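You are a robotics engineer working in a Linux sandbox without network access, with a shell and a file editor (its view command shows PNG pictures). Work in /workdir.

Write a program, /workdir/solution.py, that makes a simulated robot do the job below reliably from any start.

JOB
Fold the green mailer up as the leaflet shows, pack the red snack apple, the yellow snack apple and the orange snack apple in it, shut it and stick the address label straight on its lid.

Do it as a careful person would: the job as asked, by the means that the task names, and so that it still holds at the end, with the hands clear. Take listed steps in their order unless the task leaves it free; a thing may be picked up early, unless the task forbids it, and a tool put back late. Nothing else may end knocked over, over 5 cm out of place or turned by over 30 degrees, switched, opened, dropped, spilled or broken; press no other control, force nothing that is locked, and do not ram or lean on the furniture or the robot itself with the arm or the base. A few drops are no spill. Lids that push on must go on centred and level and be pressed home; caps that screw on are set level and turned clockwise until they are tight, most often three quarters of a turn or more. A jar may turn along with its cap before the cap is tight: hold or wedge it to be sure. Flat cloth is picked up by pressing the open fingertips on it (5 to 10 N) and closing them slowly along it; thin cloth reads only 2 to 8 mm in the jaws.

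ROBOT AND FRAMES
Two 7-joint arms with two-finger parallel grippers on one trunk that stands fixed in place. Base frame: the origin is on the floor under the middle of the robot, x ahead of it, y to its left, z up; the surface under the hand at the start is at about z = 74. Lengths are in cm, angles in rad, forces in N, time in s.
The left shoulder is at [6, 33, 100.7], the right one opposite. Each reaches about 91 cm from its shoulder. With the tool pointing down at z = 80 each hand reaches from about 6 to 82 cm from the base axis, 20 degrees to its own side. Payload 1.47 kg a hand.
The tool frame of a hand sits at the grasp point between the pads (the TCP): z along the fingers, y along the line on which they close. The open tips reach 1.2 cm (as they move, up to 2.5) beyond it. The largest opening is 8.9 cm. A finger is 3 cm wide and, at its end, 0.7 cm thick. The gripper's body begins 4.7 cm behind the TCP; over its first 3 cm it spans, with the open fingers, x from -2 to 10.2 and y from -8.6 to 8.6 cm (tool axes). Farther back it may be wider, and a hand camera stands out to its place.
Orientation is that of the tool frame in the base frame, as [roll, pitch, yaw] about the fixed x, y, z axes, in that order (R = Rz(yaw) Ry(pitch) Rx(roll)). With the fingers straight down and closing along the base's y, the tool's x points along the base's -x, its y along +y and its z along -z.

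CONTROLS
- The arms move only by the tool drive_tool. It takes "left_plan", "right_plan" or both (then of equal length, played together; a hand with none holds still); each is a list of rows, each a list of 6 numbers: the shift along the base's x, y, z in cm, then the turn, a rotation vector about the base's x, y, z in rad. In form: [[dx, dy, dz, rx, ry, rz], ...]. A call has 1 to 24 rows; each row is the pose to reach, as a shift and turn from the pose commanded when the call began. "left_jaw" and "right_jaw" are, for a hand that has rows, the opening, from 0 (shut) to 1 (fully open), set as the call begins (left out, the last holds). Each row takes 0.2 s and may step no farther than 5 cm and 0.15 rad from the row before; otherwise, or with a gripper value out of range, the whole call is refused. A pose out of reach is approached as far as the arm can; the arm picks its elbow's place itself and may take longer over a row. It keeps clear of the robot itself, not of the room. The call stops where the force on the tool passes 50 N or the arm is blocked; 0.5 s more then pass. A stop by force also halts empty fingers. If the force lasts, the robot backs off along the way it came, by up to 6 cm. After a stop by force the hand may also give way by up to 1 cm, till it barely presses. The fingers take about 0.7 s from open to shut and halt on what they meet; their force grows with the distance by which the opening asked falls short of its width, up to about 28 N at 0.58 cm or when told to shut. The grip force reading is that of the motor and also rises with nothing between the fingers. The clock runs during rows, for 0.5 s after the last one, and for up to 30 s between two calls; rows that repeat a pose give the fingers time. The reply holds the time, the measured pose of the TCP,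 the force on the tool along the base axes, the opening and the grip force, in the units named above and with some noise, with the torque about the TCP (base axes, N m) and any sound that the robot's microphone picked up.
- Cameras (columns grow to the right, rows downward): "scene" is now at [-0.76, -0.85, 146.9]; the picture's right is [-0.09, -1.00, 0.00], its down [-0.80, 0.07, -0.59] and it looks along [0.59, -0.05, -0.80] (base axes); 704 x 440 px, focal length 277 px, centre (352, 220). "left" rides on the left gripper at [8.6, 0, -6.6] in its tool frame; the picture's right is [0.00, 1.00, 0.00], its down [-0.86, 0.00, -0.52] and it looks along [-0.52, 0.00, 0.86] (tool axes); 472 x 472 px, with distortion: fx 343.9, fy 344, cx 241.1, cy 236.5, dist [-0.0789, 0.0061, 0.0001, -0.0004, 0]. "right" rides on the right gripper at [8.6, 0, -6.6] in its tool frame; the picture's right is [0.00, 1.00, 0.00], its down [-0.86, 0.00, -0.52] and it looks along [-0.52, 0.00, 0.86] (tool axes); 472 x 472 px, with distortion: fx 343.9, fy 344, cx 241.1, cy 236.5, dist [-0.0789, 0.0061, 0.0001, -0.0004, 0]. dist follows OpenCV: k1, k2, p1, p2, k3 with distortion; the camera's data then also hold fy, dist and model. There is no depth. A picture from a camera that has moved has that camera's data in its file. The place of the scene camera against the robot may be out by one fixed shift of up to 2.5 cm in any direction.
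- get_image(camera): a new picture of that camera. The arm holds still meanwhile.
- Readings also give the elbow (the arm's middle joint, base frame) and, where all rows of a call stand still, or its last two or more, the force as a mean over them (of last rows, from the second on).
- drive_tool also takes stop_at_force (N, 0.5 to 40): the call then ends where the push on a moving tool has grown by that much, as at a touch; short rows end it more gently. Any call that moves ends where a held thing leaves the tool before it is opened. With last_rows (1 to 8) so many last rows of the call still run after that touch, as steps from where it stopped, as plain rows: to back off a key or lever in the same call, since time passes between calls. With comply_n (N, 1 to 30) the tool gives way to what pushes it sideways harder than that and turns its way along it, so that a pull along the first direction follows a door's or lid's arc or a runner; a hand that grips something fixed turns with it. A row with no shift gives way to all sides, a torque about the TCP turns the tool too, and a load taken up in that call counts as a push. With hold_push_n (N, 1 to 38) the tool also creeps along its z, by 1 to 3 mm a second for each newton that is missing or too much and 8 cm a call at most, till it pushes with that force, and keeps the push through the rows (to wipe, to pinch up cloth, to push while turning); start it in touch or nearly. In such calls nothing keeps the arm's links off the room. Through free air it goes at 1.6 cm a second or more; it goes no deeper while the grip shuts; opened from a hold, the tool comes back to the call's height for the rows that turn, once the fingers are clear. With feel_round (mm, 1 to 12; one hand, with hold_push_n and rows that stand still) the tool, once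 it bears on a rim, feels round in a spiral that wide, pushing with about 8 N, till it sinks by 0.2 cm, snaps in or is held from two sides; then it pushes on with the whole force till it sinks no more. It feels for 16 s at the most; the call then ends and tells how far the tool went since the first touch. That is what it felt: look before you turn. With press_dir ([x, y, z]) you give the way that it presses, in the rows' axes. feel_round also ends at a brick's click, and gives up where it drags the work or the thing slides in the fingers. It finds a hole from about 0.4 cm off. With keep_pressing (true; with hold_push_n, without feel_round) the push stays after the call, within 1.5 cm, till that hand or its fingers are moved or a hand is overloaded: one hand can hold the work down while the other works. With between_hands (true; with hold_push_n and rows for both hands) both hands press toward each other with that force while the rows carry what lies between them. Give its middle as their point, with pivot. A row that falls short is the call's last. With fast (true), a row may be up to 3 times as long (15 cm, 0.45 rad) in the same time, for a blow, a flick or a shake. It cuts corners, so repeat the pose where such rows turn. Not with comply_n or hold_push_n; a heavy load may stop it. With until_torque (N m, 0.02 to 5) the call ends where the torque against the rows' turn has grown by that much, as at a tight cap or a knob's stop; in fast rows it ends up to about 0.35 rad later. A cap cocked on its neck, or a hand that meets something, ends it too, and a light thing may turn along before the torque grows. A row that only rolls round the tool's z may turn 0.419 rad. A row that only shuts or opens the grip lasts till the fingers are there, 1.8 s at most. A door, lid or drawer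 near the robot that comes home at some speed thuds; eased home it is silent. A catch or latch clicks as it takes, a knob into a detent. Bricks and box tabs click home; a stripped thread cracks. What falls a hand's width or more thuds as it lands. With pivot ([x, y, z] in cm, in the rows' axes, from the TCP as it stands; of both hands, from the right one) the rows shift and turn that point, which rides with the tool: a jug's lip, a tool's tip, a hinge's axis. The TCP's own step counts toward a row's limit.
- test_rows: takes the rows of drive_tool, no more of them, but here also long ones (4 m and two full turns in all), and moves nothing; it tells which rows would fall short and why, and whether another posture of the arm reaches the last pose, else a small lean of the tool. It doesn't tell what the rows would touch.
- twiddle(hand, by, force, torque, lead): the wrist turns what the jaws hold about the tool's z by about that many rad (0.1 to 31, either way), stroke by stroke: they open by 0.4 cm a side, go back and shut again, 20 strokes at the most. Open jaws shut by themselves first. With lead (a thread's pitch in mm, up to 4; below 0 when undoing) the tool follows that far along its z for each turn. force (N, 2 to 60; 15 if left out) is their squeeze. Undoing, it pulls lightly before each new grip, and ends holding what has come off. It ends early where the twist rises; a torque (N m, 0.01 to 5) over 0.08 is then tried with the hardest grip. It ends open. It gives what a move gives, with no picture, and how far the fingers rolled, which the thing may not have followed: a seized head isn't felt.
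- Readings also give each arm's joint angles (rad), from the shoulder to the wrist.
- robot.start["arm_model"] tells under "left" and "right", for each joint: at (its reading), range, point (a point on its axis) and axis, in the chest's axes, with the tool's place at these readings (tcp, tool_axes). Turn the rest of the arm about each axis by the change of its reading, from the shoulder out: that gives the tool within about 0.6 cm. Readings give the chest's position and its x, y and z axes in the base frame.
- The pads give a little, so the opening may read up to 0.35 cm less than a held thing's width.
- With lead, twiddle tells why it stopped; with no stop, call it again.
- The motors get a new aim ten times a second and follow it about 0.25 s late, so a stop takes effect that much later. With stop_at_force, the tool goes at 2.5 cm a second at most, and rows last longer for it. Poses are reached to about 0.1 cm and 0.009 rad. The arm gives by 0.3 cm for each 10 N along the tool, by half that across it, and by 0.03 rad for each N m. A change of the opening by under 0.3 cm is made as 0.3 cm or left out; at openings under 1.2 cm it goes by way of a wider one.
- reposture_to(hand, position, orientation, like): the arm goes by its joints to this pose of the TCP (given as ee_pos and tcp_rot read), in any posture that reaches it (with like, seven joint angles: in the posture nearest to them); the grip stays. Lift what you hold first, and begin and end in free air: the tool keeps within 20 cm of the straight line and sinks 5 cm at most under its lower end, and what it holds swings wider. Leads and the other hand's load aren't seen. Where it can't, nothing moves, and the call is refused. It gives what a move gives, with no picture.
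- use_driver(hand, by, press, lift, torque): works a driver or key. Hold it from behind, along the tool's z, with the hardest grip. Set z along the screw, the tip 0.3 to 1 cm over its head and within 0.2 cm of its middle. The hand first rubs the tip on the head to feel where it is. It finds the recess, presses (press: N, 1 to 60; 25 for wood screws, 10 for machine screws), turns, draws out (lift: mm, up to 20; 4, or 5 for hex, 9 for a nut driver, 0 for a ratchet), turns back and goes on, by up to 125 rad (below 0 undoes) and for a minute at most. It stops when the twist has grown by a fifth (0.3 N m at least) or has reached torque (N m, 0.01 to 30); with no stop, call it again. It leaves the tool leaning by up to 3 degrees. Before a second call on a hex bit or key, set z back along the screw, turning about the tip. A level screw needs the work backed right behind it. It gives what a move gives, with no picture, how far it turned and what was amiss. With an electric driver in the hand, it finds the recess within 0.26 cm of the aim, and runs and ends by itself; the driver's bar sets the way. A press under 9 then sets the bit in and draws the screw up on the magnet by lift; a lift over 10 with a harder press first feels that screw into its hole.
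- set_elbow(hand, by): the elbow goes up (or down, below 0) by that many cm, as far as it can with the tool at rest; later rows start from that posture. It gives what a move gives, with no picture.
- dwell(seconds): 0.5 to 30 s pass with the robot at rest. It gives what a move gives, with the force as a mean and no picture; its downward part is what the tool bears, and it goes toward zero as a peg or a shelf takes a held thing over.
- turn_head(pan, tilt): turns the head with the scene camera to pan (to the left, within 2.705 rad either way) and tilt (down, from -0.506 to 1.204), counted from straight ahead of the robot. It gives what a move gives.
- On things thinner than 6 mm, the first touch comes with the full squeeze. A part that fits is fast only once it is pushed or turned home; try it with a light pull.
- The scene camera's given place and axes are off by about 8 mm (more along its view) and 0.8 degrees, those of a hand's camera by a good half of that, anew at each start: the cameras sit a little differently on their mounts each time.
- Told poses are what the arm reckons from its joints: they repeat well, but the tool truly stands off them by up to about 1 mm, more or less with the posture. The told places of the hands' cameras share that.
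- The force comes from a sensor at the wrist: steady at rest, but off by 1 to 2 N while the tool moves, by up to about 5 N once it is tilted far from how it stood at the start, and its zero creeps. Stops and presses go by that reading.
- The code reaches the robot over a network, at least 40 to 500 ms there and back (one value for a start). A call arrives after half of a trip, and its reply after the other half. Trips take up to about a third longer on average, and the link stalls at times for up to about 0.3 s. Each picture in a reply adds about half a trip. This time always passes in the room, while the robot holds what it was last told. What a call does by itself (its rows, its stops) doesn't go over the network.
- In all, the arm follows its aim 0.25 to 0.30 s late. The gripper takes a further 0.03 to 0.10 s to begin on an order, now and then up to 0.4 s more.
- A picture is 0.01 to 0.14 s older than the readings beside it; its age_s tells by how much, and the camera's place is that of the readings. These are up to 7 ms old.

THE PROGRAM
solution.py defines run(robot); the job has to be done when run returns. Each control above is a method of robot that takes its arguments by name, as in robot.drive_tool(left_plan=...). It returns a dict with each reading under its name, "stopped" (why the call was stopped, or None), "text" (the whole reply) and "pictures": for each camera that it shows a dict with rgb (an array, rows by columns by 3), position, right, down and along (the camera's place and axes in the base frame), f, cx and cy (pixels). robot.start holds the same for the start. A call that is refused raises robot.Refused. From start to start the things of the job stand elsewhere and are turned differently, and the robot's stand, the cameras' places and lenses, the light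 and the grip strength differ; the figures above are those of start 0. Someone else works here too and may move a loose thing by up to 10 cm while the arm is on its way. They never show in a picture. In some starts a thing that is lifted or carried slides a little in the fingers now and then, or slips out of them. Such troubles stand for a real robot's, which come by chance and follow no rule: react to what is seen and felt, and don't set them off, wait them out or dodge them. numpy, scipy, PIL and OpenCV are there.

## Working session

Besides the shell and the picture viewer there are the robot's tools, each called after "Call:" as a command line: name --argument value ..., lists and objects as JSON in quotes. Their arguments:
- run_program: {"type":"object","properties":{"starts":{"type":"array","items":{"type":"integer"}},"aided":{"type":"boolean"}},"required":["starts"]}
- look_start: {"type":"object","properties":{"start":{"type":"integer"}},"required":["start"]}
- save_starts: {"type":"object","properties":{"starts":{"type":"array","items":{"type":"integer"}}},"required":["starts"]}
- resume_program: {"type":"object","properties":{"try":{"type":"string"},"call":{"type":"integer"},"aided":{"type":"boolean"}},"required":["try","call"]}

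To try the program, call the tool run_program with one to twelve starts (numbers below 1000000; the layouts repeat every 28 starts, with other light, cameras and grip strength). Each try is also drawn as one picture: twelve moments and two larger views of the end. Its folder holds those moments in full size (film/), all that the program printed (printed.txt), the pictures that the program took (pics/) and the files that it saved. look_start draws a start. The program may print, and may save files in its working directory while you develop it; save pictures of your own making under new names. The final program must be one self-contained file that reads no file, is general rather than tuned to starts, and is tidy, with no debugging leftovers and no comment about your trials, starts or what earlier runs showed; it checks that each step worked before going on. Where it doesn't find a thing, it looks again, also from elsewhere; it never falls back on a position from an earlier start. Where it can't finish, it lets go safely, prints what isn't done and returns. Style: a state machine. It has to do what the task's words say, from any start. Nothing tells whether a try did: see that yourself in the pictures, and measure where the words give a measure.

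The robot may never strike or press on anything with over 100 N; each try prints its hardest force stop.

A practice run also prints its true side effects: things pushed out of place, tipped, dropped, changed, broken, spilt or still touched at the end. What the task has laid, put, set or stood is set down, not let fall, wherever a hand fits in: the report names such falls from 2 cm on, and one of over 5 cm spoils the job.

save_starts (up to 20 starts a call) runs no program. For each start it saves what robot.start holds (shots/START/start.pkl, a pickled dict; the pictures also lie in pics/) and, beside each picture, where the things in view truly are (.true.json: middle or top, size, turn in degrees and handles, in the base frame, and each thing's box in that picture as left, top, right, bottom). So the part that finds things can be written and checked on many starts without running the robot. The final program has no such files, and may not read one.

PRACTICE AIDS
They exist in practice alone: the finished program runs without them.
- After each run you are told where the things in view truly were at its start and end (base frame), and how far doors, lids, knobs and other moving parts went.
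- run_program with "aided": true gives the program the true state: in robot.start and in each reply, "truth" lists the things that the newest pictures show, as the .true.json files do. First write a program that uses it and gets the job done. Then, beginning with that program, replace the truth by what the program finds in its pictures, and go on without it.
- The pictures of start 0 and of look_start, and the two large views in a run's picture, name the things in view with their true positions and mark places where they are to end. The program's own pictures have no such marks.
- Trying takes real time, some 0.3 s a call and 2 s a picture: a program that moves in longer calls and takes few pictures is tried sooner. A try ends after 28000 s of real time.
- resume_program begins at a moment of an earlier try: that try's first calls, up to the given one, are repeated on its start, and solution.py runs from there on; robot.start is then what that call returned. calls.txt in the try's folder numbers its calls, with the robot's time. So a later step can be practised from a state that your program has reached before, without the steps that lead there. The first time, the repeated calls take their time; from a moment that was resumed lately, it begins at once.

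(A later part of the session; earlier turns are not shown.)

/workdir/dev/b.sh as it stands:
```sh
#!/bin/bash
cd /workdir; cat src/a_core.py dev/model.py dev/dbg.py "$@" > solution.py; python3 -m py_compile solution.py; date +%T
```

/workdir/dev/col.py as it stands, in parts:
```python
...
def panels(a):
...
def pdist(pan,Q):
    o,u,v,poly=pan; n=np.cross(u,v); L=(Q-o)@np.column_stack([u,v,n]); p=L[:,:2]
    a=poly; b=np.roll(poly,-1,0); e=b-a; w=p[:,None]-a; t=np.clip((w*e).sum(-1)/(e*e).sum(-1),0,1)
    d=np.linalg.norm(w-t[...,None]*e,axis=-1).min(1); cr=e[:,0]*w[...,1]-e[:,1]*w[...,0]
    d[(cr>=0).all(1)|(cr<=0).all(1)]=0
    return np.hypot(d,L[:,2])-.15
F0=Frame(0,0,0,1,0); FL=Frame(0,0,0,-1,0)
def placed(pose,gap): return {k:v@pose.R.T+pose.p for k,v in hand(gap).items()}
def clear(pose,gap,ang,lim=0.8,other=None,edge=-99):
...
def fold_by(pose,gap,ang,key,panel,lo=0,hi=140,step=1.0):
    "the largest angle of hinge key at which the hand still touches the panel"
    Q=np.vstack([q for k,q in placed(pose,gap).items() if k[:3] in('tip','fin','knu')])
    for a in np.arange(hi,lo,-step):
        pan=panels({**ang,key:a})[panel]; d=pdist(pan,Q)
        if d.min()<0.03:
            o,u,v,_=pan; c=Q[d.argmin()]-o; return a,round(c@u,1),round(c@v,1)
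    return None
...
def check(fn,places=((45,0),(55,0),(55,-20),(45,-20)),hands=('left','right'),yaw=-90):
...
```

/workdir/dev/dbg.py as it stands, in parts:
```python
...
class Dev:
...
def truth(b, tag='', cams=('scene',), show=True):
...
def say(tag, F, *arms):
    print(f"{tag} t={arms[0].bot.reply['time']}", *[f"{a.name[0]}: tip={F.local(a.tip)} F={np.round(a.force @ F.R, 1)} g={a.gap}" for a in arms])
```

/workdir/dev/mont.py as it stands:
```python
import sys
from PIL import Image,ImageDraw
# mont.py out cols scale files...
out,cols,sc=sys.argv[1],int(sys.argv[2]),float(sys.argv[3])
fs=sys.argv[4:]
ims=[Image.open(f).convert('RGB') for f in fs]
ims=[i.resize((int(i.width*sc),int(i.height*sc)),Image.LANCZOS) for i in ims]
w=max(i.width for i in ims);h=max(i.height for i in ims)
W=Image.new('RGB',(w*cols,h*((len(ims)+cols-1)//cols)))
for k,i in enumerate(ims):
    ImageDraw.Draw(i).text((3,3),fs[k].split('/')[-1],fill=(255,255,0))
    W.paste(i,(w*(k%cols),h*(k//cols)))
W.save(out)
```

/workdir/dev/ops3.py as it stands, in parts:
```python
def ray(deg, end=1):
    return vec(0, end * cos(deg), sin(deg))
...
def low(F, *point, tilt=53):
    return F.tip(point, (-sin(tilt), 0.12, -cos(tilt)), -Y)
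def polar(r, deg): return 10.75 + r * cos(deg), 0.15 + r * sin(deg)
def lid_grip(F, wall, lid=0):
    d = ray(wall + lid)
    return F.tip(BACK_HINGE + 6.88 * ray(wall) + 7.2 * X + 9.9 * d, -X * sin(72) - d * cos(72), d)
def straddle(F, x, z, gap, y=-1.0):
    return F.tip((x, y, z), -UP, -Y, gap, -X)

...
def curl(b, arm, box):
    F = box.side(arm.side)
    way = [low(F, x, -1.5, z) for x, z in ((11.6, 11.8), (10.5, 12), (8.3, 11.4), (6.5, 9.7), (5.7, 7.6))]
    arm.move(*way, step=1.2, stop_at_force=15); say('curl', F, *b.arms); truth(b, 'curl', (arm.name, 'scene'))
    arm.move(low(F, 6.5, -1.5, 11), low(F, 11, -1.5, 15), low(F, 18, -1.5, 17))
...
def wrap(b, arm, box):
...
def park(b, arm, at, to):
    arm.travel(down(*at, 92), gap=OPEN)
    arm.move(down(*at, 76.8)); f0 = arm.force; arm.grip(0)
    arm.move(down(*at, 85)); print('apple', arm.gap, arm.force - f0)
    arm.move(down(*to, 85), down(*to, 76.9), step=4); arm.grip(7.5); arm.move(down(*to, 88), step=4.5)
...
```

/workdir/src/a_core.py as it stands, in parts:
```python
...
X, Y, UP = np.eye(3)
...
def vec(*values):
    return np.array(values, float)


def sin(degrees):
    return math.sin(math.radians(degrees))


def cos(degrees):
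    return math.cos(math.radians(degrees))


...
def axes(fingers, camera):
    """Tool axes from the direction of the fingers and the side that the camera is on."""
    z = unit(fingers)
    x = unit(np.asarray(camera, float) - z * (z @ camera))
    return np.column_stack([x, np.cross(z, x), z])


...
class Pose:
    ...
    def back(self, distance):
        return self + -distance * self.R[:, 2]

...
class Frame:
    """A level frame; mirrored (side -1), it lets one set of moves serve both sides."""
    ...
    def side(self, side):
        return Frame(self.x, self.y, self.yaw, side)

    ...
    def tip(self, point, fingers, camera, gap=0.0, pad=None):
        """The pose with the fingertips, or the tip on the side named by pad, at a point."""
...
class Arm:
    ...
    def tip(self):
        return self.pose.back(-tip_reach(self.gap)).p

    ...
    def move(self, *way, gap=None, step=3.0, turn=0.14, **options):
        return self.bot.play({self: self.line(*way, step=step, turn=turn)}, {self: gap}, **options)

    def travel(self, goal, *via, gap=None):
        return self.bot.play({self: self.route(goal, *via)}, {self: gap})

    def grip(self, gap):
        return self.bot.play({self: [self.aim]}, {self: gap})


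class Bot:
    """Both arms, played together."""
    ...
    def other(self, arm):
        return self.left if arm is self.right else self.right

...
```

```bash
cd /workdir
cat dev/col.py; cat runs/031_start7/calls.txt | sed -n 54,82p | tr '\n' ';'
```

```text
exec(open('src/a_core.py').read()); exec(open('dev/model.py').read())
np.set_printoptions(precision=2, suppress=True, linewidth=170)
A=vec
from scipy.spatial import cKDTree
K={h:Kinematics(m,A(0,0,100.7)) for h,m in MODEL.items()}
def boxpts(lo,hi,d=0.5):
    g=[np.linspace(a,b,max(2,int((b-a)/d)+2)) for a,b in zip(lo,hi)]
    P=np.stack(np.meshgrid(*g),-1).reshape(-1,3); on=((P==lo)|(P==hi)).any(1); return P[on]
def prism(poly,hx,d=0.3):
    poly=np.array(poly,float); out=[]
    for a,b in zip(poly,np.roll(poly,-1,0)):
        for t in np.linspace(0,1,int(np.linalg.norm(b-a)/d)+2):
            for x in np.linspace(-hx,hx,9): out.append((x,*(a+(b-a)*t)))
    return np.array(out)
def cyl(r,z0,z1):
    return np.array([(r*math.cos(a),r*math.sin(a),z) for a in np.linspace(0,6.28,40) for z in np.arange(z0,z1+.1,0.7)])
import functools
@functools.cache
def hand(gap):
    t=tip_reach(gap); g=gap/2; H={}
    for s,n in ((1,'+'),(-1,'-')):
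        m=A(1,s,1)
        H['tip'+n]=prism([(g,t),(g+.7,t),(g+1.0,t-2.5),(g,t-2.5)],1.5)*m
        H['fin'+n]=prism([(g,t-2.6),(g+1.0,t-2.6),(g+2.2,t-4.3),(g+3.7,t-5.8),(g+3.7,t-6.9),(g+.4,t-5.2),(g,t-4)],1.6)*m
        H['knu'+n]=prism([(g+3.8,t-5.9),(max(g+4.1,5.5),-7),(max(g+2.5,5.5),-9),(4,-10.2),(1.3,-7.6),(g+.4,t-5)],1.9)*m
    H['body']=np.r_[boxpts((-2,-4.2,-10),(2,4.2,-5.2)),cyl(3.9,-15,-8.5)]
    H['cam']=np.r_[boxpts((6.5,-2.3,-10),(10.2,2.3,-4.7)),boxpts((3,-2,-15),(8,2,-10))]
    H['wrist']=cyl(4.6,-30,-15)
    return H
def panels(a):
    g=lambda k:a.get(k,0); P={}
    def add(n,o,u,v,poly): P[n]=(o,u,v,np.array(poly,np.float32))
    R=lambda x,y0,y1:[(-x,y0),(x,y0),(x,y1),(-x,y1)]
    EAR=[(0,.2),(5.5,.4),(5.5,5),(3.1,6.4),(0,6.6)]
    add('base',A(0,0,.15),X,Y,R(10.33,-5.9,5.9))
    for n,s in (('front',-1),('back',1)):
        t=g(n); o=A(0,s*5.9,.15); d=A(0,s*cos(t),sin(t)); nn=A(0,-s*sin(t),cos(t)); add(n,o,X,d,R(10,0,6.9))
        for m,k in (('L',-1),('R',1)):
            e=g(m+n[0]); add(m+n[0]+'ear',o+k*10*X,k*X*cos(e)+nn*sin(e),d,EAR)
    o=o+6.88*d; t+=g('lid'); d=A(0,cos(t),sin(t)); nn=A(0,-sin(t),cos(t)); add('lid',o,X,d,R(9.2,0,11.49))
    for m,k in (('L',-1),('R',1)):
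        e=g(m+'w'); add(m+'wing',o+k*9.2*X,k*X*cos(e)+nn*sin(e),d,[(0,.2),(2.3,.8),(4.5,2.4),(6,4.9),(6,8.7),(0,10.8)])
    o=o+11.49*d; t+=g('tuck'); add('tuck',o,X,A(0,cos(t),sin(t)),R(8.7,0,6.33))
    for m,k in (('L',-1),('R',1)):
        o=A(k*10.33,0,.15); t=0
        for n,l,w in (('1',6.9,5.95),('2',.68,5.6),('3',6.85,5.5)):
            t+=g(m+n); d=A(k*cos(t),0,sin(t)); add(m+n,o,Y,d,R(w,0,l)); o=o+l*d
    return P
def pdist(pan,Q):
    o,u,v,poly=pan; n=np.cross(u,v); L=(Q-o)@np.column_stack([u,v,n]); p=L[:,:2]
    a=poly; b=np.roll(poly,-1,0); e=b-a; w=p[:,None]-a; t=np.clip((w*e).sum(-1)/(e*e).sum(-1),0,1)
    d=np.linalg.norm(w-t[...,None]*e,axis=-1).min(1); cr=e[:,0]*w[...,1]-e[:,1]*w[...,0]
    d[(cr>=0).all(1)|(cr<=0).all(1)]=0
    return np.hypot(d,L[:,2])-.15
F0=Frame(0,0,0,1,0); FL=Frame(0,0,0,-1,0)
def placed(pose,gap): return {k:v@pose.R.T+pose.p for k,v in hand(gap).items()}
def clear(pose,gap,ang,lim=0.8,other=None,edge=-99):
    H=placed(pose,gap); P=panels(ang); out=[]
    for n,pan in P.items():
        d,k=min((pdist(pan,Q).min(),k) for k,Q in H.items())
        if d<lim: out.append(f'{k}/{n}:{d:.1f}')
    for k,Q in H.items():
        m=Q[:,1]>edge
        if m.any() and Q[m,2].min()<lim: out.append(f'{k}/table:{Q[m,2].min():.1f}')
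    if other:
        d=cKDTree(np.vstack(list(placed(*other).values()))).query(np.vstack(list(H.values())))[0].min(); out.append(f'hands:{d:.1f}')
    return ' '.join(out)
def low(poses,gap=0,z=8.5):
    Q=np.vstack([q for p in poses for q in placed(p,gap).values()]); Q=Q[Q[:,2]<z]; return Q.min(0).round(),Q.max(0).round()
def fold_by(pose,gap,ang,key,panel,lo=0,hi=140,step=1.0):
    "the largest angle of hinge key at which the hand still touches the panel"
    Q=np.vstack([q for k,q in placed(pose,gap).items() if k[:3] in('tip','fin','knu')])
    for a in np.arange(hi,lo,-step):
        pan=panels({**ang,key:a})[panel]; d=pdist(pan,Q)
        if d.min()<0.03:
            o,u,v,_=pan; c=Q[d.argmin()]-o; return a,round(c@u,1),round(c@v,1)
    return None
def draw(hands,ang,s=9):
    ims=[]
    for U,V in ((X,UP),(Y,UP),(X,Y)):
        im=np.full((380,480,3),255,np.uint8); f=lambda Q:np.c_[240+s*Q@U,(330 if V is UP else 230)-s*Q@V].astype(np.int32)
        for (pose,gap),c in zip(hands,((200,80,0),(0,0,200))):
            for p in f(np.vstack(list(placed(pose,gap).values()))): cv2.circle(im,tuple(p),0,c)
        for o,u,v,poly in panels(ang).values(): cv2.polylines(im,[f(o+poly[:,:1]*u+poly[:,1:]*v)],True,(0,130,0),1)
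        ims.append(im)
    return np.hstack(ims)
def check(fn,places=((45,0),(55,0),(55,-20),(45,-20)),hands=('left','right'),yaw=-90):
    for h in hands:
      for x,y in places:
        way=fn(Frame(x,y,yaw,1 if h=='right' else -1)); k=K[h]; q=k.posture(way[0])
        if q is None: print(h,(x,y),'no start'); continue
        qs=[]; w=0
        for a,c in zip(way,way[1:]+way[-1:]):
            for p in a.steps_to(c,3,0.15):
                q,e=k.refine(p,q,7); qs.append(q); w=max(w,e)
        qs=np.array(qs); print(h,(x,y),f'err={w:.3f}',' '.join(f'J{i+1}[{qs[:,i].min():.1f},{qs[:,i].max():.1f}]' for i in (3,4,5,6)))
54 105.8 s drive_tool;55 107.7 s drive_tool;56 113.4 s drive_tool;57 119.7 s drive_tool;58 121.3 s drive_tool;59 122.7 s drive_tool;60 123.6 s drive_tool;61 124.6 s drive_tool;62 126.2 s drive_tool;63 131.8 s drive_tool;64 133.1 s drive_tool;65 134.3 s drive_tool;66 134.5 s get_image;67 135.8 s drive_tool;68 137.0 s drive_tool;69 138.2 s drive_tool;70 138.4 s get_image;71 142.1 s drive_tool;72 142.3 s get_image;73 144.0 s drive_tool;74 146.6 s drive_tool;75 146.8 s get_image;76 147.1 s get_image;77 148.8 s drive_tool;78 150.6 s drive_tool;79 152.0 s drive_tool;80 155.2 s drive_tool;81 159.4 s drive_tool;82 159.6 s get_image;
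```

```bash
cd /workdir; cat >> dev/ops3.py <<'EOF'
def ear_pose(F, end, wall, ear, height, radius=3.8, off=0.0):
    d, n = ray(wall, end), ray(wall + 90, end)
    along, outward = X * cos(ear) + n * sin(ear), X * sin(ear) - n * cos(ear)
    fingers = vec(-sin(53), 0.15 * end * np.interp(ear, (20, 120), (0, 1)), -cos(53))
    R = axes(fingers, -Y)
    half = 1.5 * abs(R[:, 0] @ outward) + 0.7 * abs(R[:, 1] @ outward)
    p = vec(10, 5.9 * end, 0.15) + radius * along + (0.15 + half + off) * outward
    return F.tip(p + d * (height - p[2]) / d[2], fingers, -Y)
EOF
cat > dev/t1.py <<'EOF'
exec(open('dev/col.py').read().replace('def low(','def lowz(')); exec(open('dev/ops3.py').read())
for end,wall,key,pan in ((-1,90,'Rf','Rfear'),(1,65,'Rb','Rbear'),(1,88,'Rb','Rbear')):
  print(end,wall)
  for e in (-40,0,20,45,70,90,110,130,150,165,178):
    if e<0 and end>0: continue
    h=2.0 if end<0 else np.interp(e,(0,60,110),(1.4,2.0,3.2))
    p=ear_pose(F0,end,wall,e,h)
    ang=dict(front=90,back=wall if end>0 else 65,Rf=-40 if end<0 else 90)
    r=fold_by(p,0,ang,key,pan,-60,181)
    if r: ang[key]=r[0]+3
    print('  ',e,p.back(-2.44).p,r,clear(p,0,ang,0.6))
EOF
python3 dev/t1.py
```

```text
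-1 90
   -40 [11.9  -9.55  2.  ] (np.float64(-20.0), np.float64(5.6), np.float64(2.6)) fin+/Rfear:0.3
   0 [13.8  -7.55  2.  ] (np.float64(1.0), np.float64(5.3), np.float64(4.2)) tip+/Rfear:0.2
   20 [14.15 -6.2   2.  ] (np.float64(20.0), np.float64(3.9), np.float64(2.4)) tip+/Rfear:0.2
   45 [13.77 -4.3   2.  ] (np.float64(45.0), np.float64(4.5), np.float64(2.4)) tip+/Rfear:0.2
   70 [12.37 -2.72  2.  ] (np.float64(70.0), np.float64(5.0), np.float64(2.3)) tip+/Rfear:0.3
   90 [10.69 -2.1   2.  ] (np.float64(90.0), np.float64(5.3), np.float64(2.3)) tip+/Rfear:0.3
   110 [ 9.55 -2.02  2.  ] (np.float64(110.0), np.float64(2.5), np.float64(2.5)) tip+/Rfear:0.1
   130 [ 8.54 -2.16  2.  ] (np.float64(130.0), np.float64(2.8), np.float64(2.5)) tip+/Rfear:0.1
   150 [ 7.48 -2.65  2.  ] (np.float64(150.0), np.float64(3.3), np.float64(2.5)) tip+/Rfear:0.2
   165 [ 6.75 -3.33  2.  ] (np.float64(165.0), np.float64(3.7), np.float64(2.5)) tip+/Rfear:0.2
   178 [ 6.26 -4.13  2.  ] (np.float64(178.0), np.float64(4.0), np.float64(2.5)) tip+/front:0.1 tip-/Rfear:0.2
1 65
   0 [13.8   8.41  1.4 ] (np.float64(11.0), np.float64(5.5), np.float64(4.2)) fin+/Rbear:0.2
   20 [14.18  7.    1.6 ] (np.float64(20.0), np.float64(5.5), np.float64(2.9)) tip+/Rbear:0.2
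   45 [13.81  4.97  1.85] (np.float64(45.0), np.float64(4.6), np.float64(1.0)) tip+/Rbear:0.2
   70 [12.39  3.37  2.24] (np.float64(70.0), np.float64(5.1), np.float64(0.6)) tip+/Rbear:0.3
   90 [10.69  2.91  2.72] (np.float64(90.0), np.float64(5.3), np.float64(0.9)) tip+/Rbear:0.3
   110 [9.41 3.1  3.2 ] (np.float64(110.0), np.float64(2.9), np.float64(2.8)) tip+/Rbear:0.2
   130 [8.33 3.39 3.2 ] (np.float64(130.0), np.float64(3.2), np.float64(3.0)) tip+/Rbear:0.2
   150 [7.3 4.1 3.2] (np.float64(150.0), np.float64(3.5), np.float64(3.3)) tip-/Rbear:0.1
   165 [6.71 4.67 3.2 ] (np.float64(165.0), np.float64(2.8), np.float64(2.5)) cam/front:0.5 tip-/Rbear:0.1
   178 [6.26 5.35 3.2 ] (np.float64(178.0), np.float64(3.1), np.float64(2.8)) cam/front:0.1 cam/Rfear:0.3 tip-/back:0.1 tip-/Rbear:0.2
1 88
   0 [13.8   7.61  1.4 ] (np.float64(2.0), np.float64(5.5), np.float64(4.5)) fin+/Rbear:0.3 tip-/R1:0.6
   20 [14.16  6.27  1.6 ] (np.float64(20.0), np.float64(3.9), np.float64(2.0)) tip+/Rbear:0.2
   45 [13.78  4.37  1.85] (np.float64(45.0), np.float64(4.5), np.float64(2.1)) tip+/Rbear:0.2
   70 [12.37  2.79  2.24] (np.float64(70.0), np.float64(5.0), np.float64(2.4)) tip+/Rbear:0.3
   90 [10.69  2.19  2.72] (np.float64(90.0), np.float64(5.3), np.float64(2.9)) tip+/Rbear:0.3
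   110 [9.54 2.13 3.2 ] (np.float64(110.0), np.float64(2.5), np.float64(3.6)) tip+/Rbear:0.1
   130 [8.53 2.27 3.2 ] (np.float64(130.0), np.float64(2.8), np.float64(3.7)) fin+/Rfear:0.6 tip+/Rbear:0.1
   150 [7.47 2.78 3.2 ] (np.float64(150.0), np.float64(3.3), np.float64(3.7)) tip+/Rbear:0.2
   165 [6.75 3.46 3.2 ] (np.float64(165.0), np.float64(3.7), np.float64(3.7)) tip+/Rbear:0.2
   178 [6.26 4.25 3.2 ] (np.float64(178.0), np.float64(3.1), np.float64(2.6)) cam/front:0.2 cam/Rfear:0.4 tip-/back:0.1 tip-/Rbear:0.2 body/Rwing:-0.0
```

```bash
cd /workdir; python3 - <<'EOF'
s=open('dev/ops3.py').read()
s=s[:s.index('def ear_pose')]+'''def ear_pose(F, end, wall, ear, radius=3.8, off=0.0):
    d, n = ray(wall, end), ray(wall + 90, end)
    along, outward = X * cos(ear) + n * sin(ear), X * sin(ear) - n * cos(ear)
    late = np.interp(ear, (40, 130), (0, 1))
    height = 1.6 + late * (2.2 if end > 0 else 0.4)
    tilt, lean = (58 - 18 * late, 0.3 * late) if end > 0 else (53, -0.15 * late)
    fingers, camera = vec(-sin(tilt), lean, -cos(tilt)), -Y + (0.35 * late * X if end > 0 else 0)
    R = axes(fingers, camera)
    half = 1.5 * abs(R[:, 0] @ outward) + 0.7 * abs(R[:, 1] @ outward)
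    p = vec(10, 5.9 * end, 0.15) + radius * along + (0.15 + half + off) * outward
    return F.tip(p + d * (height - p[2]) / d[2], fingers, camera)
'''
open('dev/ops3.py','w').write(s)
EOF
cat > dev/t1.py <<'EOF'
exec(open('dev/col.py').read().replace('def low(','def lowz(')); exec(open('dev/ops3.py').read())
for end,wall,key,pan in ((1,86,'Rb','Rbear'),):
  print(end,wall)
  for e in (0,20,45,70,90,110,130,150,165,178):
    p=ear_pose(F0,end,wall,e)
    ang=dict(front=90,back=wall if end>0 else 65,Rf=90)
    r=fold_by(p,0,ang,key,pan,-60,181)
    if r: ang[key]=r[0]+3
    print('  ',e,p.back(-2.44).p,np.array(r),clear(p,0,ang,1.0))
check(lambda F:[ear_pose(F,1,86,e) for e in range(0,179,15)],((48,0),(52,-10),(52,10)))
check(lambda F:[ear_pose(F,-1,90,e) for e in range(-45,179,15)],((48,0),(52,-10),(52,10)))
EOF
python3 dev/t1.py
```

```text
1 86
   0 [13.8   7.69  1.6 ] [2.  5.5 3.7] fin+/Rbear:0.3 tip-/R1:0.7
   20 [14.16  6.32  1.6 ] [20.  4.  2.] tip+/Rbear:0.2 tip-/R1:0.7
   45 [13.76  4.39  1.72] [45.   4.6  1.9] tip+/Rbear:0.2 tip-/R1:0.8
   70 [12.37  2.86  2.33] [70.   5.1  2.2] tip+/Rbear:0.3
   90 [10.67  2.28  2.82] [90.   5.4  2.5] tip+/Rfear:1.0 tip+/Rbear:0.2
   110 [9.68 2.18 3.31] [110.    2.8   3.9] tip+/Rfear:0.5 tip+/Rbear:0.1
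   130 [8.58 2.38 3.8 ] [130.    3.3   4.5] fin+/Rfear:0.3 tip+/Rbear:0.2
   150 [7.42 3.02 3.8 ] [150.    3.8   4.5] cam/front:0.5 cam/Rfear:0.7 tip+/Rbear:0.2
   165 [6.72 3.7  3.8 ] [165.    2.9   3.8] cam/front:0.0 cam/Rfear:0.1 tip-/back:0.8 tip-/Rbear:0.2
   178 [6.26 4.34 3.8 ] [178.    3.3   3.8] cam/front:-0.1 cam/Rfear:-0.1 tip-/back:0.1 tip-/Rbear:0.2
left (48, 0) err=0.000 J4[2.0,2.4] J5[1.3,1.7] J6[0.5,1.1] J7[1.7,2.1]
left (52, -10) err=0.000 J4[1.8,2.1] J5[1.4,1.7] J6[0.4,1.0] J7[1.9,2.3]
left (52, 10) err=0.000 J4[1.8,2.3] J5[1.1,1.5] J6[0.6,1.2] J7[1.8,2.2]
right (48, 0) err=0.000 J4[2.0,2.4] J5[1.3,1.7] J6[0.5,1.1] J7[1.7,2.1]
right (52, -10) err=0.000 J4[1.8,2.3] J5[1.1,1.5] J6[0.6,1.2] J7[1.8,2.2]
right (52, 10) err=0.000 J4[1.8,2.1] J5[1.4,1.7] J6[0.4,1.0] J7[1.9,2.3]
left (48, 0) err=0.000 J4[2.2,2.6] J5[1.2,1.4] J6[0.9,1.0] J7[2.0,2.2]
left (52, -10) err=0.000 J4[2.0,2.4] J5[1.3,1.6] J6[0.8,1.0] J7[2.1,2.4]
left (52, 10) err=0.000 J4[2.1,2.4] J5[1.0,1.1] J6[1.0,1.1] J7[2.0,2.2]
right (48, 0) err=0.000 J4[2.2,2.6] J5[1.2,1.4] J6[0.9,1.0] J7[2.0,2.2]
right (52, -10) err=0.000 J4[2.1,2.4] J5[1.0,1.1] J6[1.0,1.1] J7[2.0,2.2]
right (52, 10) err=0.000 J4[2.0,2.4] J5[1.3,1.6] J6[0.8,1.0] J7[2.1,2.4]
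```

```bash
cd /workdir; cat > dev/t1.py <<'EOF'
exec(open('dev/col.py').read().replace('def low(','def lowz(')); exec(open('dev/ops3.py').read())
P=panels(dict(front=90,back=86,Rf=90,lid=6)); res=[]
for tilt in (25,35,45,55):
  for lean in (0.15,0.3,0.45):
    for cam in (0,0.3,0.6,1.0):
      f=vec(-sin(tilt),lean,-cos(tilt)); c=-Y+cam*X; R=axes(f,c); n=ray(176)
      half=1.5*abs(R[:,0]@n)+.7*abs(R[:,1]@n); p=vec(6.2,5.9,.15)+ray(86)*3.8+(0.45+half)*n
      H=placed(F0.tip(p,f,c),0)
      d=sorted((round(pdist(P[k],Q).min(),1),h,k) for k in ('front','Rfear','lid','Rwing','R1') for h,Q in H.items())
      res.append((d[0],d[1],tilt,lean,cam))
for r in sorted(res)[::-1][:8]: print(r)
EOF
python3 dev/t1.py | sed 's/np.float64//g'
```

```text
(((0.4), 'knu-', 'Rwing'), ((0.6), 'fin-', 'Rwing'), 35, 0.45, 1.0)
(((0.4), 'cam', 'R1'), ((0.5), 'knu-', 'Rwing'), 45, 0.45, 1.0)
(((0.3), 'knu-', 'Rwing'), ((0.6), 'fin-', 'Rwing'), 25, 0.45, 1.0)
(((0.3), 'cam', 'Rfear'), ((0.3), 'cam', 'front'), 55, 0.3, 0.6)
(((0.2), 'cam', 'Rfear'), ((0.4), 'cam', 'front'), 45, 0.3, 0.6)
(((0.2), 'cam', 'Rfear'), ((0.3), 'cam', 'front'), 35, 0.3, 0.6)
(((0.1), 'cam', 'front'), ((0.3), 'cam', 'Rfear'), 25, 0.3, 0.3)
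(((0.1), 'cam', 'front'), ((0.3), 'cam', 'Rfear'), 25, 0.3, 0)
```

```bash
cd /workdir; python3 - <<'EOF'
s=open('dev/ops3.py').read()
s=s[:s.index('def ear_pose')]+'''def ear_pose(F, end, wall, ear, radius=3.8, off=0.0):
    d, n = ray(wall, end), ray(wall + 90, end)
    along, outward = X * cos(ear) + n * sin(ear), X * sin(ear) - n * cos(ear)
    late = np.interp(ear, (40, 130), (0, 1))
    rise = np.interp(ear, (0, 45), (3.2, 3.8)) if end > 0 else 2.0
    fingers = vec(-sin(53), 0.0 if end > 0 else -0.15 * late, -cos(53))
    R = axes(fingers, -Y)
    half = 1.5 * abs(R[:, 0] @ outward) + 0.7 * abs(R[:, 1] @ outward)
    return F.tip(vec(10, 5.9 * end, 0.15) + rise * d + radius * along + (0.15 + half + off) * outward, fingers, -Y)
'''
open('dev/ops3.py','w').write(s)
EOF
cat > dev/t1.py <<'EOF'
exec(open('dev/col.py').read().replace('def low(','def lowz(')); exec(open('dev/ops3.py').read())
for end,wall,key,pan in ((1,55,'Rb','Rbear'),):
  print(end,wall)
  for e in (0,20,45,70,90,110,130,150,165,178):
    p=ear_pose(F0,end,wall,e)
    ang=dict(front=90,back=wall if end>0 else 65,Rf=90)
    r=fold_by(p,0,ang,key,pan,-60,181)
    if r: ang[key]=r[0]+3
    print('  ',e,p.back(-2.44).p,np.array(r),clear(p,0,ang,1.2))
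EOF
python3 dev/t1.py
```

```text
1 55
   0 [13.8   9.13  1.79] [14.   5.6  4.7] fin+/Rbear:0.2
   20 [14.17  8.17  2.79] [22.   5.5  4.2] tip+/Rbear:0.2
   45 [13.78  6.77  4.18] [45.   4.6  3.4] tip+/Rbear:0.2
   70 [12.31  5.46  5.1 ] [70.   5.1  3.4] tip+/Rbear:0.3
   90 [10.57  4.97  5.44] [90.   5.   3.6] tip+/Rbear:0.2
   110 [9.5  4.91 5.48] [110.    3.1   5.1] tip+/Rbear:0.2
   130 [8.36 5.14 5.32] [130.    3.4   5.1] tip+/Rbear:0.2
   150 [7.35 5.61 4.99] [150.    2.7   4.2] tip-/Rbear:0.1
   165 [6.72 6.06 4.68] [165.    3.    4.2] tip-/back:0.8 tip-/Rbear:0.2
   178 [6.26 6.59 4.3 ] [178.    3.3   4.2] tip-/back:0.1 tip-/Rbear:0.2
```

```bash
cd /workdir; cat >> dev/ops3.py <<'EOF'
def hold_lid(b, arm, box, angle):
    F = box.side(arm.side); g = lid_grip(F, angle)
    arm.travel(g.back(8) + 3 * UP, gap=7)
    arm.move(g.back(6), g); arm.grip(0); say('lid', F, arm)
def upright(b, arm, box, a0, a1=92):
    F = box.side(arm.side); lid = lambda a: np.interp(a, (52, 92), (0, 8))
    arm.move(*[lid_grip(F, a, lid(a)) + -0.1 * UP for a in np.linspace(a0, a1, 7)[1:]], step=1.5); say('upright', F, arm)
def flat_ears(b, arm, box, back, look=True):
    F = box.side(arm.side)
    arm.travel(low(F, 19, -13, 12), gap=0)
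    arm.move(low(F, 17, -13, 6), low(F, 13, -12.8, 2.2), low(F, 13.2, -9, 2.2))
    arm.move(*[ear_pose(F, -1, 90, e) for e in range(0, 166, 15)], step=1.2); say('front 165', F, *b.arms); truth(b, '', (arm.name,))
    arm.move(ear_pose(F, -1, 90, 178), ear_pose(F, -1, 90, 180, off=-0.6), step=0.4, stop_at_force=5); say('front flat', F, *b.arms); truth(b, '', (arm.name,))
    arm.move(*[ear_pose(F, -1, 90, e) for e in (165, 140, 115, 90, 70)], low(F, 19, -1, 6)); truth(b, 'rest', (arm.name,))
    arm.move(low(F, 19.5, 11.5, 4.5), low(F, 13.6, 11.2, 1.4))
    arm.move(*[ear_pose(F, 1, back, e) for e in range(0, 166, 15)], step=1.2); say('back 165', F, *b.arms); truth(b, '', (arm.name,))
    arm.move(ear_pose(F, 1, back, 178), ear_pose(F, 1, back, 180, off=-0.3), step=0.4, stop_at_force=5); say('back flat', F, *b.arms); truth(b, '', (arm.name,))
    arm.move(*[ear_pose(F, 1, back, e) for e in (165, 140, 115, 90, 70)], low(F, 20, 3, 7)); truth(b, 'rest', (arm.name,))
def raise_flap(b, arm, box):
    F = box.side(arm.side); o = b.other(arm); g = o.aim
    arm.move(low(F, 27, 0, 7))
    o.move(g + 4.5 * UP, step=1.5); truth(b, 'lifted', (arm.name,))
    arm.move(low(F, 26.5, 0, 1.0), low(F, 23.6, 0, 1.0))
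    o.move(g, step=1.5); truth(b, 'on', (arm.name,))
    way = [low(F, x, -1.0, z) for r, a in ((12.9, 15), (12.8, 27), (12.4, 38), (11, 50), (9, 62), (7, 74), (6, 83), (6, 88.5)) for x, z in [polar(r, a)]]
    arm.move(*way[:4], step=1.2); arm.move(*way[4:], step=1.2, stop_at_force=15); say('up', F, *b.arms); truth(b, 'up', (arm.name, 'scene'))
def wrap(b, arm, box):
    F = box.side(arm.side); g = 6.5
    arm.travel(straddle(F, 18, 17, g), gap=g); truth(b, 'before', (arm.name, 'scene'))
    arm.move(straddle(F, 16, 10.5, g), straddle(F, 12, 9.8, g))
    arm.move(*[straddle(F, x, z, g) for x, z in ((9.2, 9.4), (7.2, 8.2), (6.1, 6.4), (6, 5.3))], step=1.0, stop_at_force=15)
    say('over', F, *b.arms); truth(b, 'over', (arm.name, 'scene'))
    for g, z in ((5.5, 4.6), (4.7, 3.8), (3.9, 3.5), (3.1, 3.4), (2.3, 3.4), (1.6, 3.4)):
        arm.move(straddle(F, 10.5 - g + 0.4, z, g), gap=g, step=0.5); say(f'g{g}', F, arm)
        if g in (4.7, 2.3): truth(b, '', (arm.name,))
    arm.move(straddle(F, 10, 3.4, 0), gap=0); say('shut', F, *b.arms); truth(b, 'shut', (arm.name, 'scene'))
    arm.grip(4); arm.move(arm.aim + 10 * UP); truth(b, 'left alone', (arm.name, 'scene'))
EOF
cat > dev/r.py <<'EOF'
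def run(robot):
    b = Bot(Dev(robot)); L, R = b.arms
    box = Frame(48.3, -0.1, -90)
    R.move(R.aim + 8 * UP)
    for at, to in (((48.2, -34.5), (48, -49)), ((62.7, -37.9), (58, -49)), ((61.9, -20.2), (68, -47))): park(b, R, at, to)
    hold_lid(b, L, box, 52)
    flat_ears(b, R, box, 52)
    raise_flap(b, R, box)
    upright(b, L, box, 52); truth(b, 'upright', ('right', 'scene'))
    curl(b, R, box)
    wrap(b, R, box)
EOF
dev/b.sh dev/ops3.py dev/r.py; python3 dev/mock.py | grep '#'
```

```text
10:40:47
```

Call:
resume_program --try "runs/031_start7" --call 74 --aided true

```text
start 7: the program crashed; ended at 266 s after 66 calls; force stops 0; side effects: apple mailer lid is still touched; apple mailer flap is still touched; apple mailer left dust is still touched; apple mailer right inner is still touched; picture: runs/032_start7/film.png
truly, at the start (base frame, cm): green mailer middle [48.4, 3.6, 74.1], turned -105.0 degrees; snack apple middle [48.2, -34.5, 76.5], turned -3.0 degrees; green mailer inside top [48.8, 3.5, 74.3], turned -105.0 degrees; snack apple middle [62.7, -37.9, 76.6], turned -105.0 degrees; snack apple middle [61.9, -20.2, 76.6], turned -143.0 degrees; address label middle [60.8, 35.2, 81.5], turned -94.0 degrees; green mailer front wall middle [39.4, 6.0, 74.1], turned to 0.0 degrees (shut 90.0, open 0.0); green mailer left front ear middle [42.8, 18.2, 74.1], turned to -0.0 degrees (shut 90.0, open 0.0); green mailer left outer wall middle [52.0, 16.9, 74.1], turned to -0.0 degrees (shut 90.0, open 0.0); green mailer back wall middle [57.4, 1.1, 74.1], turned to -0.0 degrees (shut 90.0, open 0.0); green mailer left wall top middle [53.0, 20.5, 74.1], turned to 0.0 degrees (shut 90.0, open 0.0); green mailer left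 back ear middle [60.6, 13.3, 74.1], turned to 0.0 degrees (shut 90.0, open 0.0); green mailer right inner wall middle [42.8, -17.0, 74.1], turned to 0.0 degrees (shut 90.0, open 0.0); green mailer right front ear middle [36.2, -6.2, 74.1], turned to -0.0 degrees (shut 90.0, open 0.0); green mailer left inner wall middle [54.0, 24.1, 74.1], turned to 0.0 degrees (shut 90.0, open 0.0); green mailer right outer wall middle [44.8, -9.7, 74.1], turned to -0.0 degrees (shut 90.0, open 0.0)
truly, at the end (base frame, cm): green mailer middle [49.5, 3.8, 74.6], turned -90.0 degrees; snack apple middle [48.0, -49.0, 76.5], turned -2.0 degrees; green mailer inside top [49.9, 3.8, 74.8], turned -90.0 degrees; snack apple middle [57.9, -49.1, 76.6], turned -105.0 degrees; snack apple middle [68.0, -47.0, 76.6], turned -143.0 degrees; address label middle [60.8, 35.2, 81.5], turned -94.0 degrees; green mailer right inner wall middle [49.5, -12.0, 82.2], turned to 7.8 degrees (shut 90.0, open 0.0); green mailer right wall top middle [49.5, -12.2, 78.5], turned to 51.2 degrees (shut 90.0, open 0.0); green mailer right front ear middle [45.7, -6.8, 77.7], turned to 80.1 degrees (shut 90.0, open 0.0); green mailer right outer wall middle [49.5, -9.4, 76.1], turned to 37.6 degrees (shut 90.0, open 0.0); green mailer left lid wing middle [54.0, 15.0, 87.7], turned to 3.0 degrees (shut 90.0, open 0.0); green mailer right back ear middle [52.7, -6.1, 77.4], turned to 94.8 degrees (shut 90.0, open 0.0); green mailer right lid wing middle [54.2, -8.6, 86.6], turned to -1.8 degrees (shut 90.0, open 0.0); green mailer tuck flap middle [52.5, 2.8, 95.8], turned to 0.6 degrees (shut 90.0, open 0.0); green mailer lid middle [54.2, 3.2, 87.2], turned to 8.9 degrees (shut 90.0, open 0.0); green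 mailer front wall middle [43.2, 3.6, 78.0], turned to 82.9 degrees (shut 90.0, open 0.0)
truly, parts that move: green mailer front wall turns from 90 (shut) to 0 (open) degrees: 0 at the start, 0 to 162.1 on the way, 82.9 at the end; green mailer left front ear turns from 90 (shut) to 0 (open) degrees: -0 at the start, -78.8 to 0.1 on the way, -37.2 at the end; green mailer left outer wall turns from 90 (shut) to 0 (open) degrees: -0 at the start, -0 to 0.6 on the way, 0.2 at the end; green mailer back wall turns from 90 (shut) to 0 (open) degrees: -0 at the start, -0 to 89.4 on the way, 89.4 at the end; green mailer left wall top turns from 90 (shut) to 0 (open) degrees: 0 at the start, -0.2 to 0 on the way, -0.2 at the end; green mailer left back ear turns from 90 (shut) to 0 (open) degrees: 0 at the start, 0 to 0.1 on the way, 0.1 at the end; green mailer right inner wall turns from 90 (shut) to 0 (open) degrees: 0 at the start, 0 to 10.2 on the way, 7.8 at the end; green mailer right front ear turns from 90 (shut) to 0 (open) degrees: -0 at the start, -78.8 to 172 on the way, 80.1 at the end
0, 0) RbackE=164 RfrontE=91 back=52 front=81
back flat t=217.2 l: tip=[-7.4  16.39 13.38] F=[ 0.6  0.3 -0.5] g=0.33 r: tip=[6.36 6.88 4.38] F=[ 0.8 -1.2  2. ] g=0.0
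ANG  (48.4, 0.1, 74.3, -90.0, 2) RbackE=172 RfrontE=91 back=52 front=81 lid=2
ANG rest (48.5, 0.1, 74.2, -90.0, 0) RbackE=95 RfrontE=91 back=52
ANG lifted (48.7, 0.1, 78.1, -90.0, 2) RbackE=95 RfrontE=91 back=52 lid=-2
ANG on (48.5, 0.2, 74.3, -90.0, 2) RbackE=95 RfrontE=91 Rinner=3 Router=7 Rtop=4 back=54
up t=233.7 l: tip=[-7.36 16.36 13.4 ] F=[ 0.3 -0.2 -0.1] g=0.33 r: tip=[10.82 -1.14  6.07] F=[1.1 0.1 0.3] g=0.0
ANG up (48.4, 0.2, 74.2, -90.0, 0) RbackE=95 RfrontE=91 Rinner=1 Router=86 Rtop=1 back=52 front=81
upright t=237.6 l: tip=[ 7.53  4.27 16.89] F=[1.5 1.3 4.6] g=0.33
ANG upright (48.0, 0.2, 74.2, -89.0, 1) RbackE=95 RfrontE=91 Rinner=1 Router=86 Rtop=1 Rwing=-11 front=82 lid=14
curl t=242.9 l: tip=[-8.18  4.36 16.76] F=[-1.3 -0.1  1.5] g=0.33 r: tip=[ 9.2  -1.34 11.61] F=[ 1.2 -0.2  0.9] g=0.0
ANG curl (47.7, 0.8, 74.2, -89.0, 0) RbackE=98 RfrontE=96 Rinner=2 Router=91 Rtop=4 Rwing=-1 front=82 lid=15
ANG before (48.5, 0.7, 74.2, -88.0, 0) Rinner=1 Router=49 Rtop=1 Rwing=-1 back=89 lid=10
over t=262.1 l: tip=[-8.84  4.57 16.85] F=[-2.2 -0.4  0.1] g=0.33 r: tip=[10.68 -0.81  8.02] F=[ 2.8 -0.2  2.3] g=6.6
ANG over (49.0, 1.6, 74.2, -89.0, 0) Lwing=2 RbackE=95 RfrontE=91 Rinner=10 Router=57 Rtop=13 Rwing=-2 lid=8
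  STOP stopped in row 9 (right hand): the held thing left the tool; the commanded pose is now the measured one
Traceback (most recent call last):
  File "solution.py", line 444, in run
    wrap(b, R, box)
    ~~~~^^^^^^^^^^^
  File "solution.py", line 430, in wrap
    arm.move(straddle(F, 10.5 - g + 0.4, z, g), gap=g, step=0.5); say(f'g{g}', F, arm)
    ~~~~~~~~^^^^^^^^^^^^^^^^^^^^^^^^^^^^^^^^^^^^^^^^^^^^^^^^^^^^
  File "solution.py", line 223, in move
    return self.bot.play({self: self.line(*way, step=step, turn=turn)}, {self: gap}, **options)
           ~~~~~~~~~~~~~^^^^^^^^^^^^^^^^^^^^^^^^^^^^^^^^^^^^^^^^^^^^^^^^^^^^^^^^^^^^^^^^^^^^^^^
  File "solution.py", line 264, in play
    raise Trouble(stopped or f'the {short[0]} arm fell short')
<run_path>.Trouble: stopped in row 9 (right hand): the held thing left the tool; the commanded pose is now the measured one
```

```bash
cd /workdir; head -22 runs/032_start7/printed.txt | cut -c1-170; d=runs/032_start7; python3 dev/mont.py dev/m.png 3 0.9 $(ls $d/pics/*.png | tail -10 | sed -n '3,4p;5,6p;7p;9p')
```

```text
apple 5.13 [ 0.   0.1 -0.9]
apple 5.19 [ 0.   0.2 -0.4]
apple 5.25 [ 0.1 -0.2 -1.7]
lid t=193.4 l: tip=[ 7.17 16.26 13.4 ] F=[-1.6 -0.2 -0.3] g=0.27
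front 165 t=203.2 l: tip=[-7.22 16.17 13.35] F=[ 0.2 -1.  -0.4] g=0.27 r: tip=[ 6.73 -3.32  2.15] F=[1.  0.8 0.5] g=0.0
ANG  (48.0, 0.2, 74.2, -91.0, 0) RfrontE=151 back=52 front=86
front flat t=205.3 l: tip=[-7.15 16.15 13.35] F=[ 1.  -1.9 -0.6] g=0.27 r: tip=[ 6.16 -4.81  2.23] F=[0.2 1.9 0.3] g=0.0
ANG  (47.8, 0.2, 74.3, -91.0, 1) RfrontE=172 back=50 front=81 lid=1
ANG rest (48.3, -0.1, 74.2, -90.0, 0) RfrontE=91 back=52
back 165 t=215.0 l: tip=[-7.2  16.28 13.41] F=[-0.1  0.3 -0.4] g=0.33 r: tip=[6.69 6.25 4.66] F=[ 0.7 -0.6  0.9] g=0.0
ANG  (48.3, 0.1, 74.2, -91.0, 0) RbackE=164 RfrontE=91 back=52 front=81
back flat t=217.2 l: tip=[-7.4  16.39 13.38] F=[ 0.6  0.3 -0.5] g=0.33 r: tip=[6.36 6.88 4.38] F=[ 0.8 -1.2  2. ] g=0.0
ANG  (48.4, 0.1, 74.3, -90.0, 2) RbackE=172 RfrontE=91 back=52 front=81 lid=2
ANG rest (48.5, 0.1, 74.2, -90.0, 0) RbackE=95 RfrontE=91 back=52
ANG lifted (48.7, 0.1, 78.1, -90.0, 2) RbackE=95 RfrontE=91 back=52 lid=-2
ANG on (48.5, 0.2, 74.3, -90.0, 2) RbackE=95 RfrontE=91 Rinner=3 Router=7 Rtop=4 back=54
up t=233.7 l: tip=[-7.36 16.36 13.4 ] F=[ 0.3 -0.2 -0.1] g=0.33 r: tip=[10.82 -1.14  6.07] F=[1.1 0.1 0.3] g=0.0
ANG up (48.4, 0.2, 74.2, -90.0, 0) RbackE=95 RfrontE=91 Rinner=1 Router=86 Rtop=1 back=52 front=81
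upright t=237.6 l: tip=[ 7.53  4.27 16.89] F=[1.5 1.3 4.6] g=0.33
ANG upright (48.0, 0.2, 74.2, -89.0, 1) RbackE=95 RfrontE=91 Rinner=1 Router=86 Rtop=1 Rwing=-11 front=82 lid=14
curl t=242.9 l: tip=[-8.18  4.36 16.76] F=[-1.3 -0.1  1.5] g=0.33 r: tip=[ 9.2  -1.34 11.61] F=[ 1.2 -0.2  0.9] g=0.0
ANG curl (47.7, 0.8, 74.2, -89.0, 0) RbackE=98 RfrontE=96 Rinner=2 Router=91 Rtop=4 Rwing=-1 front=82 lid=15
```

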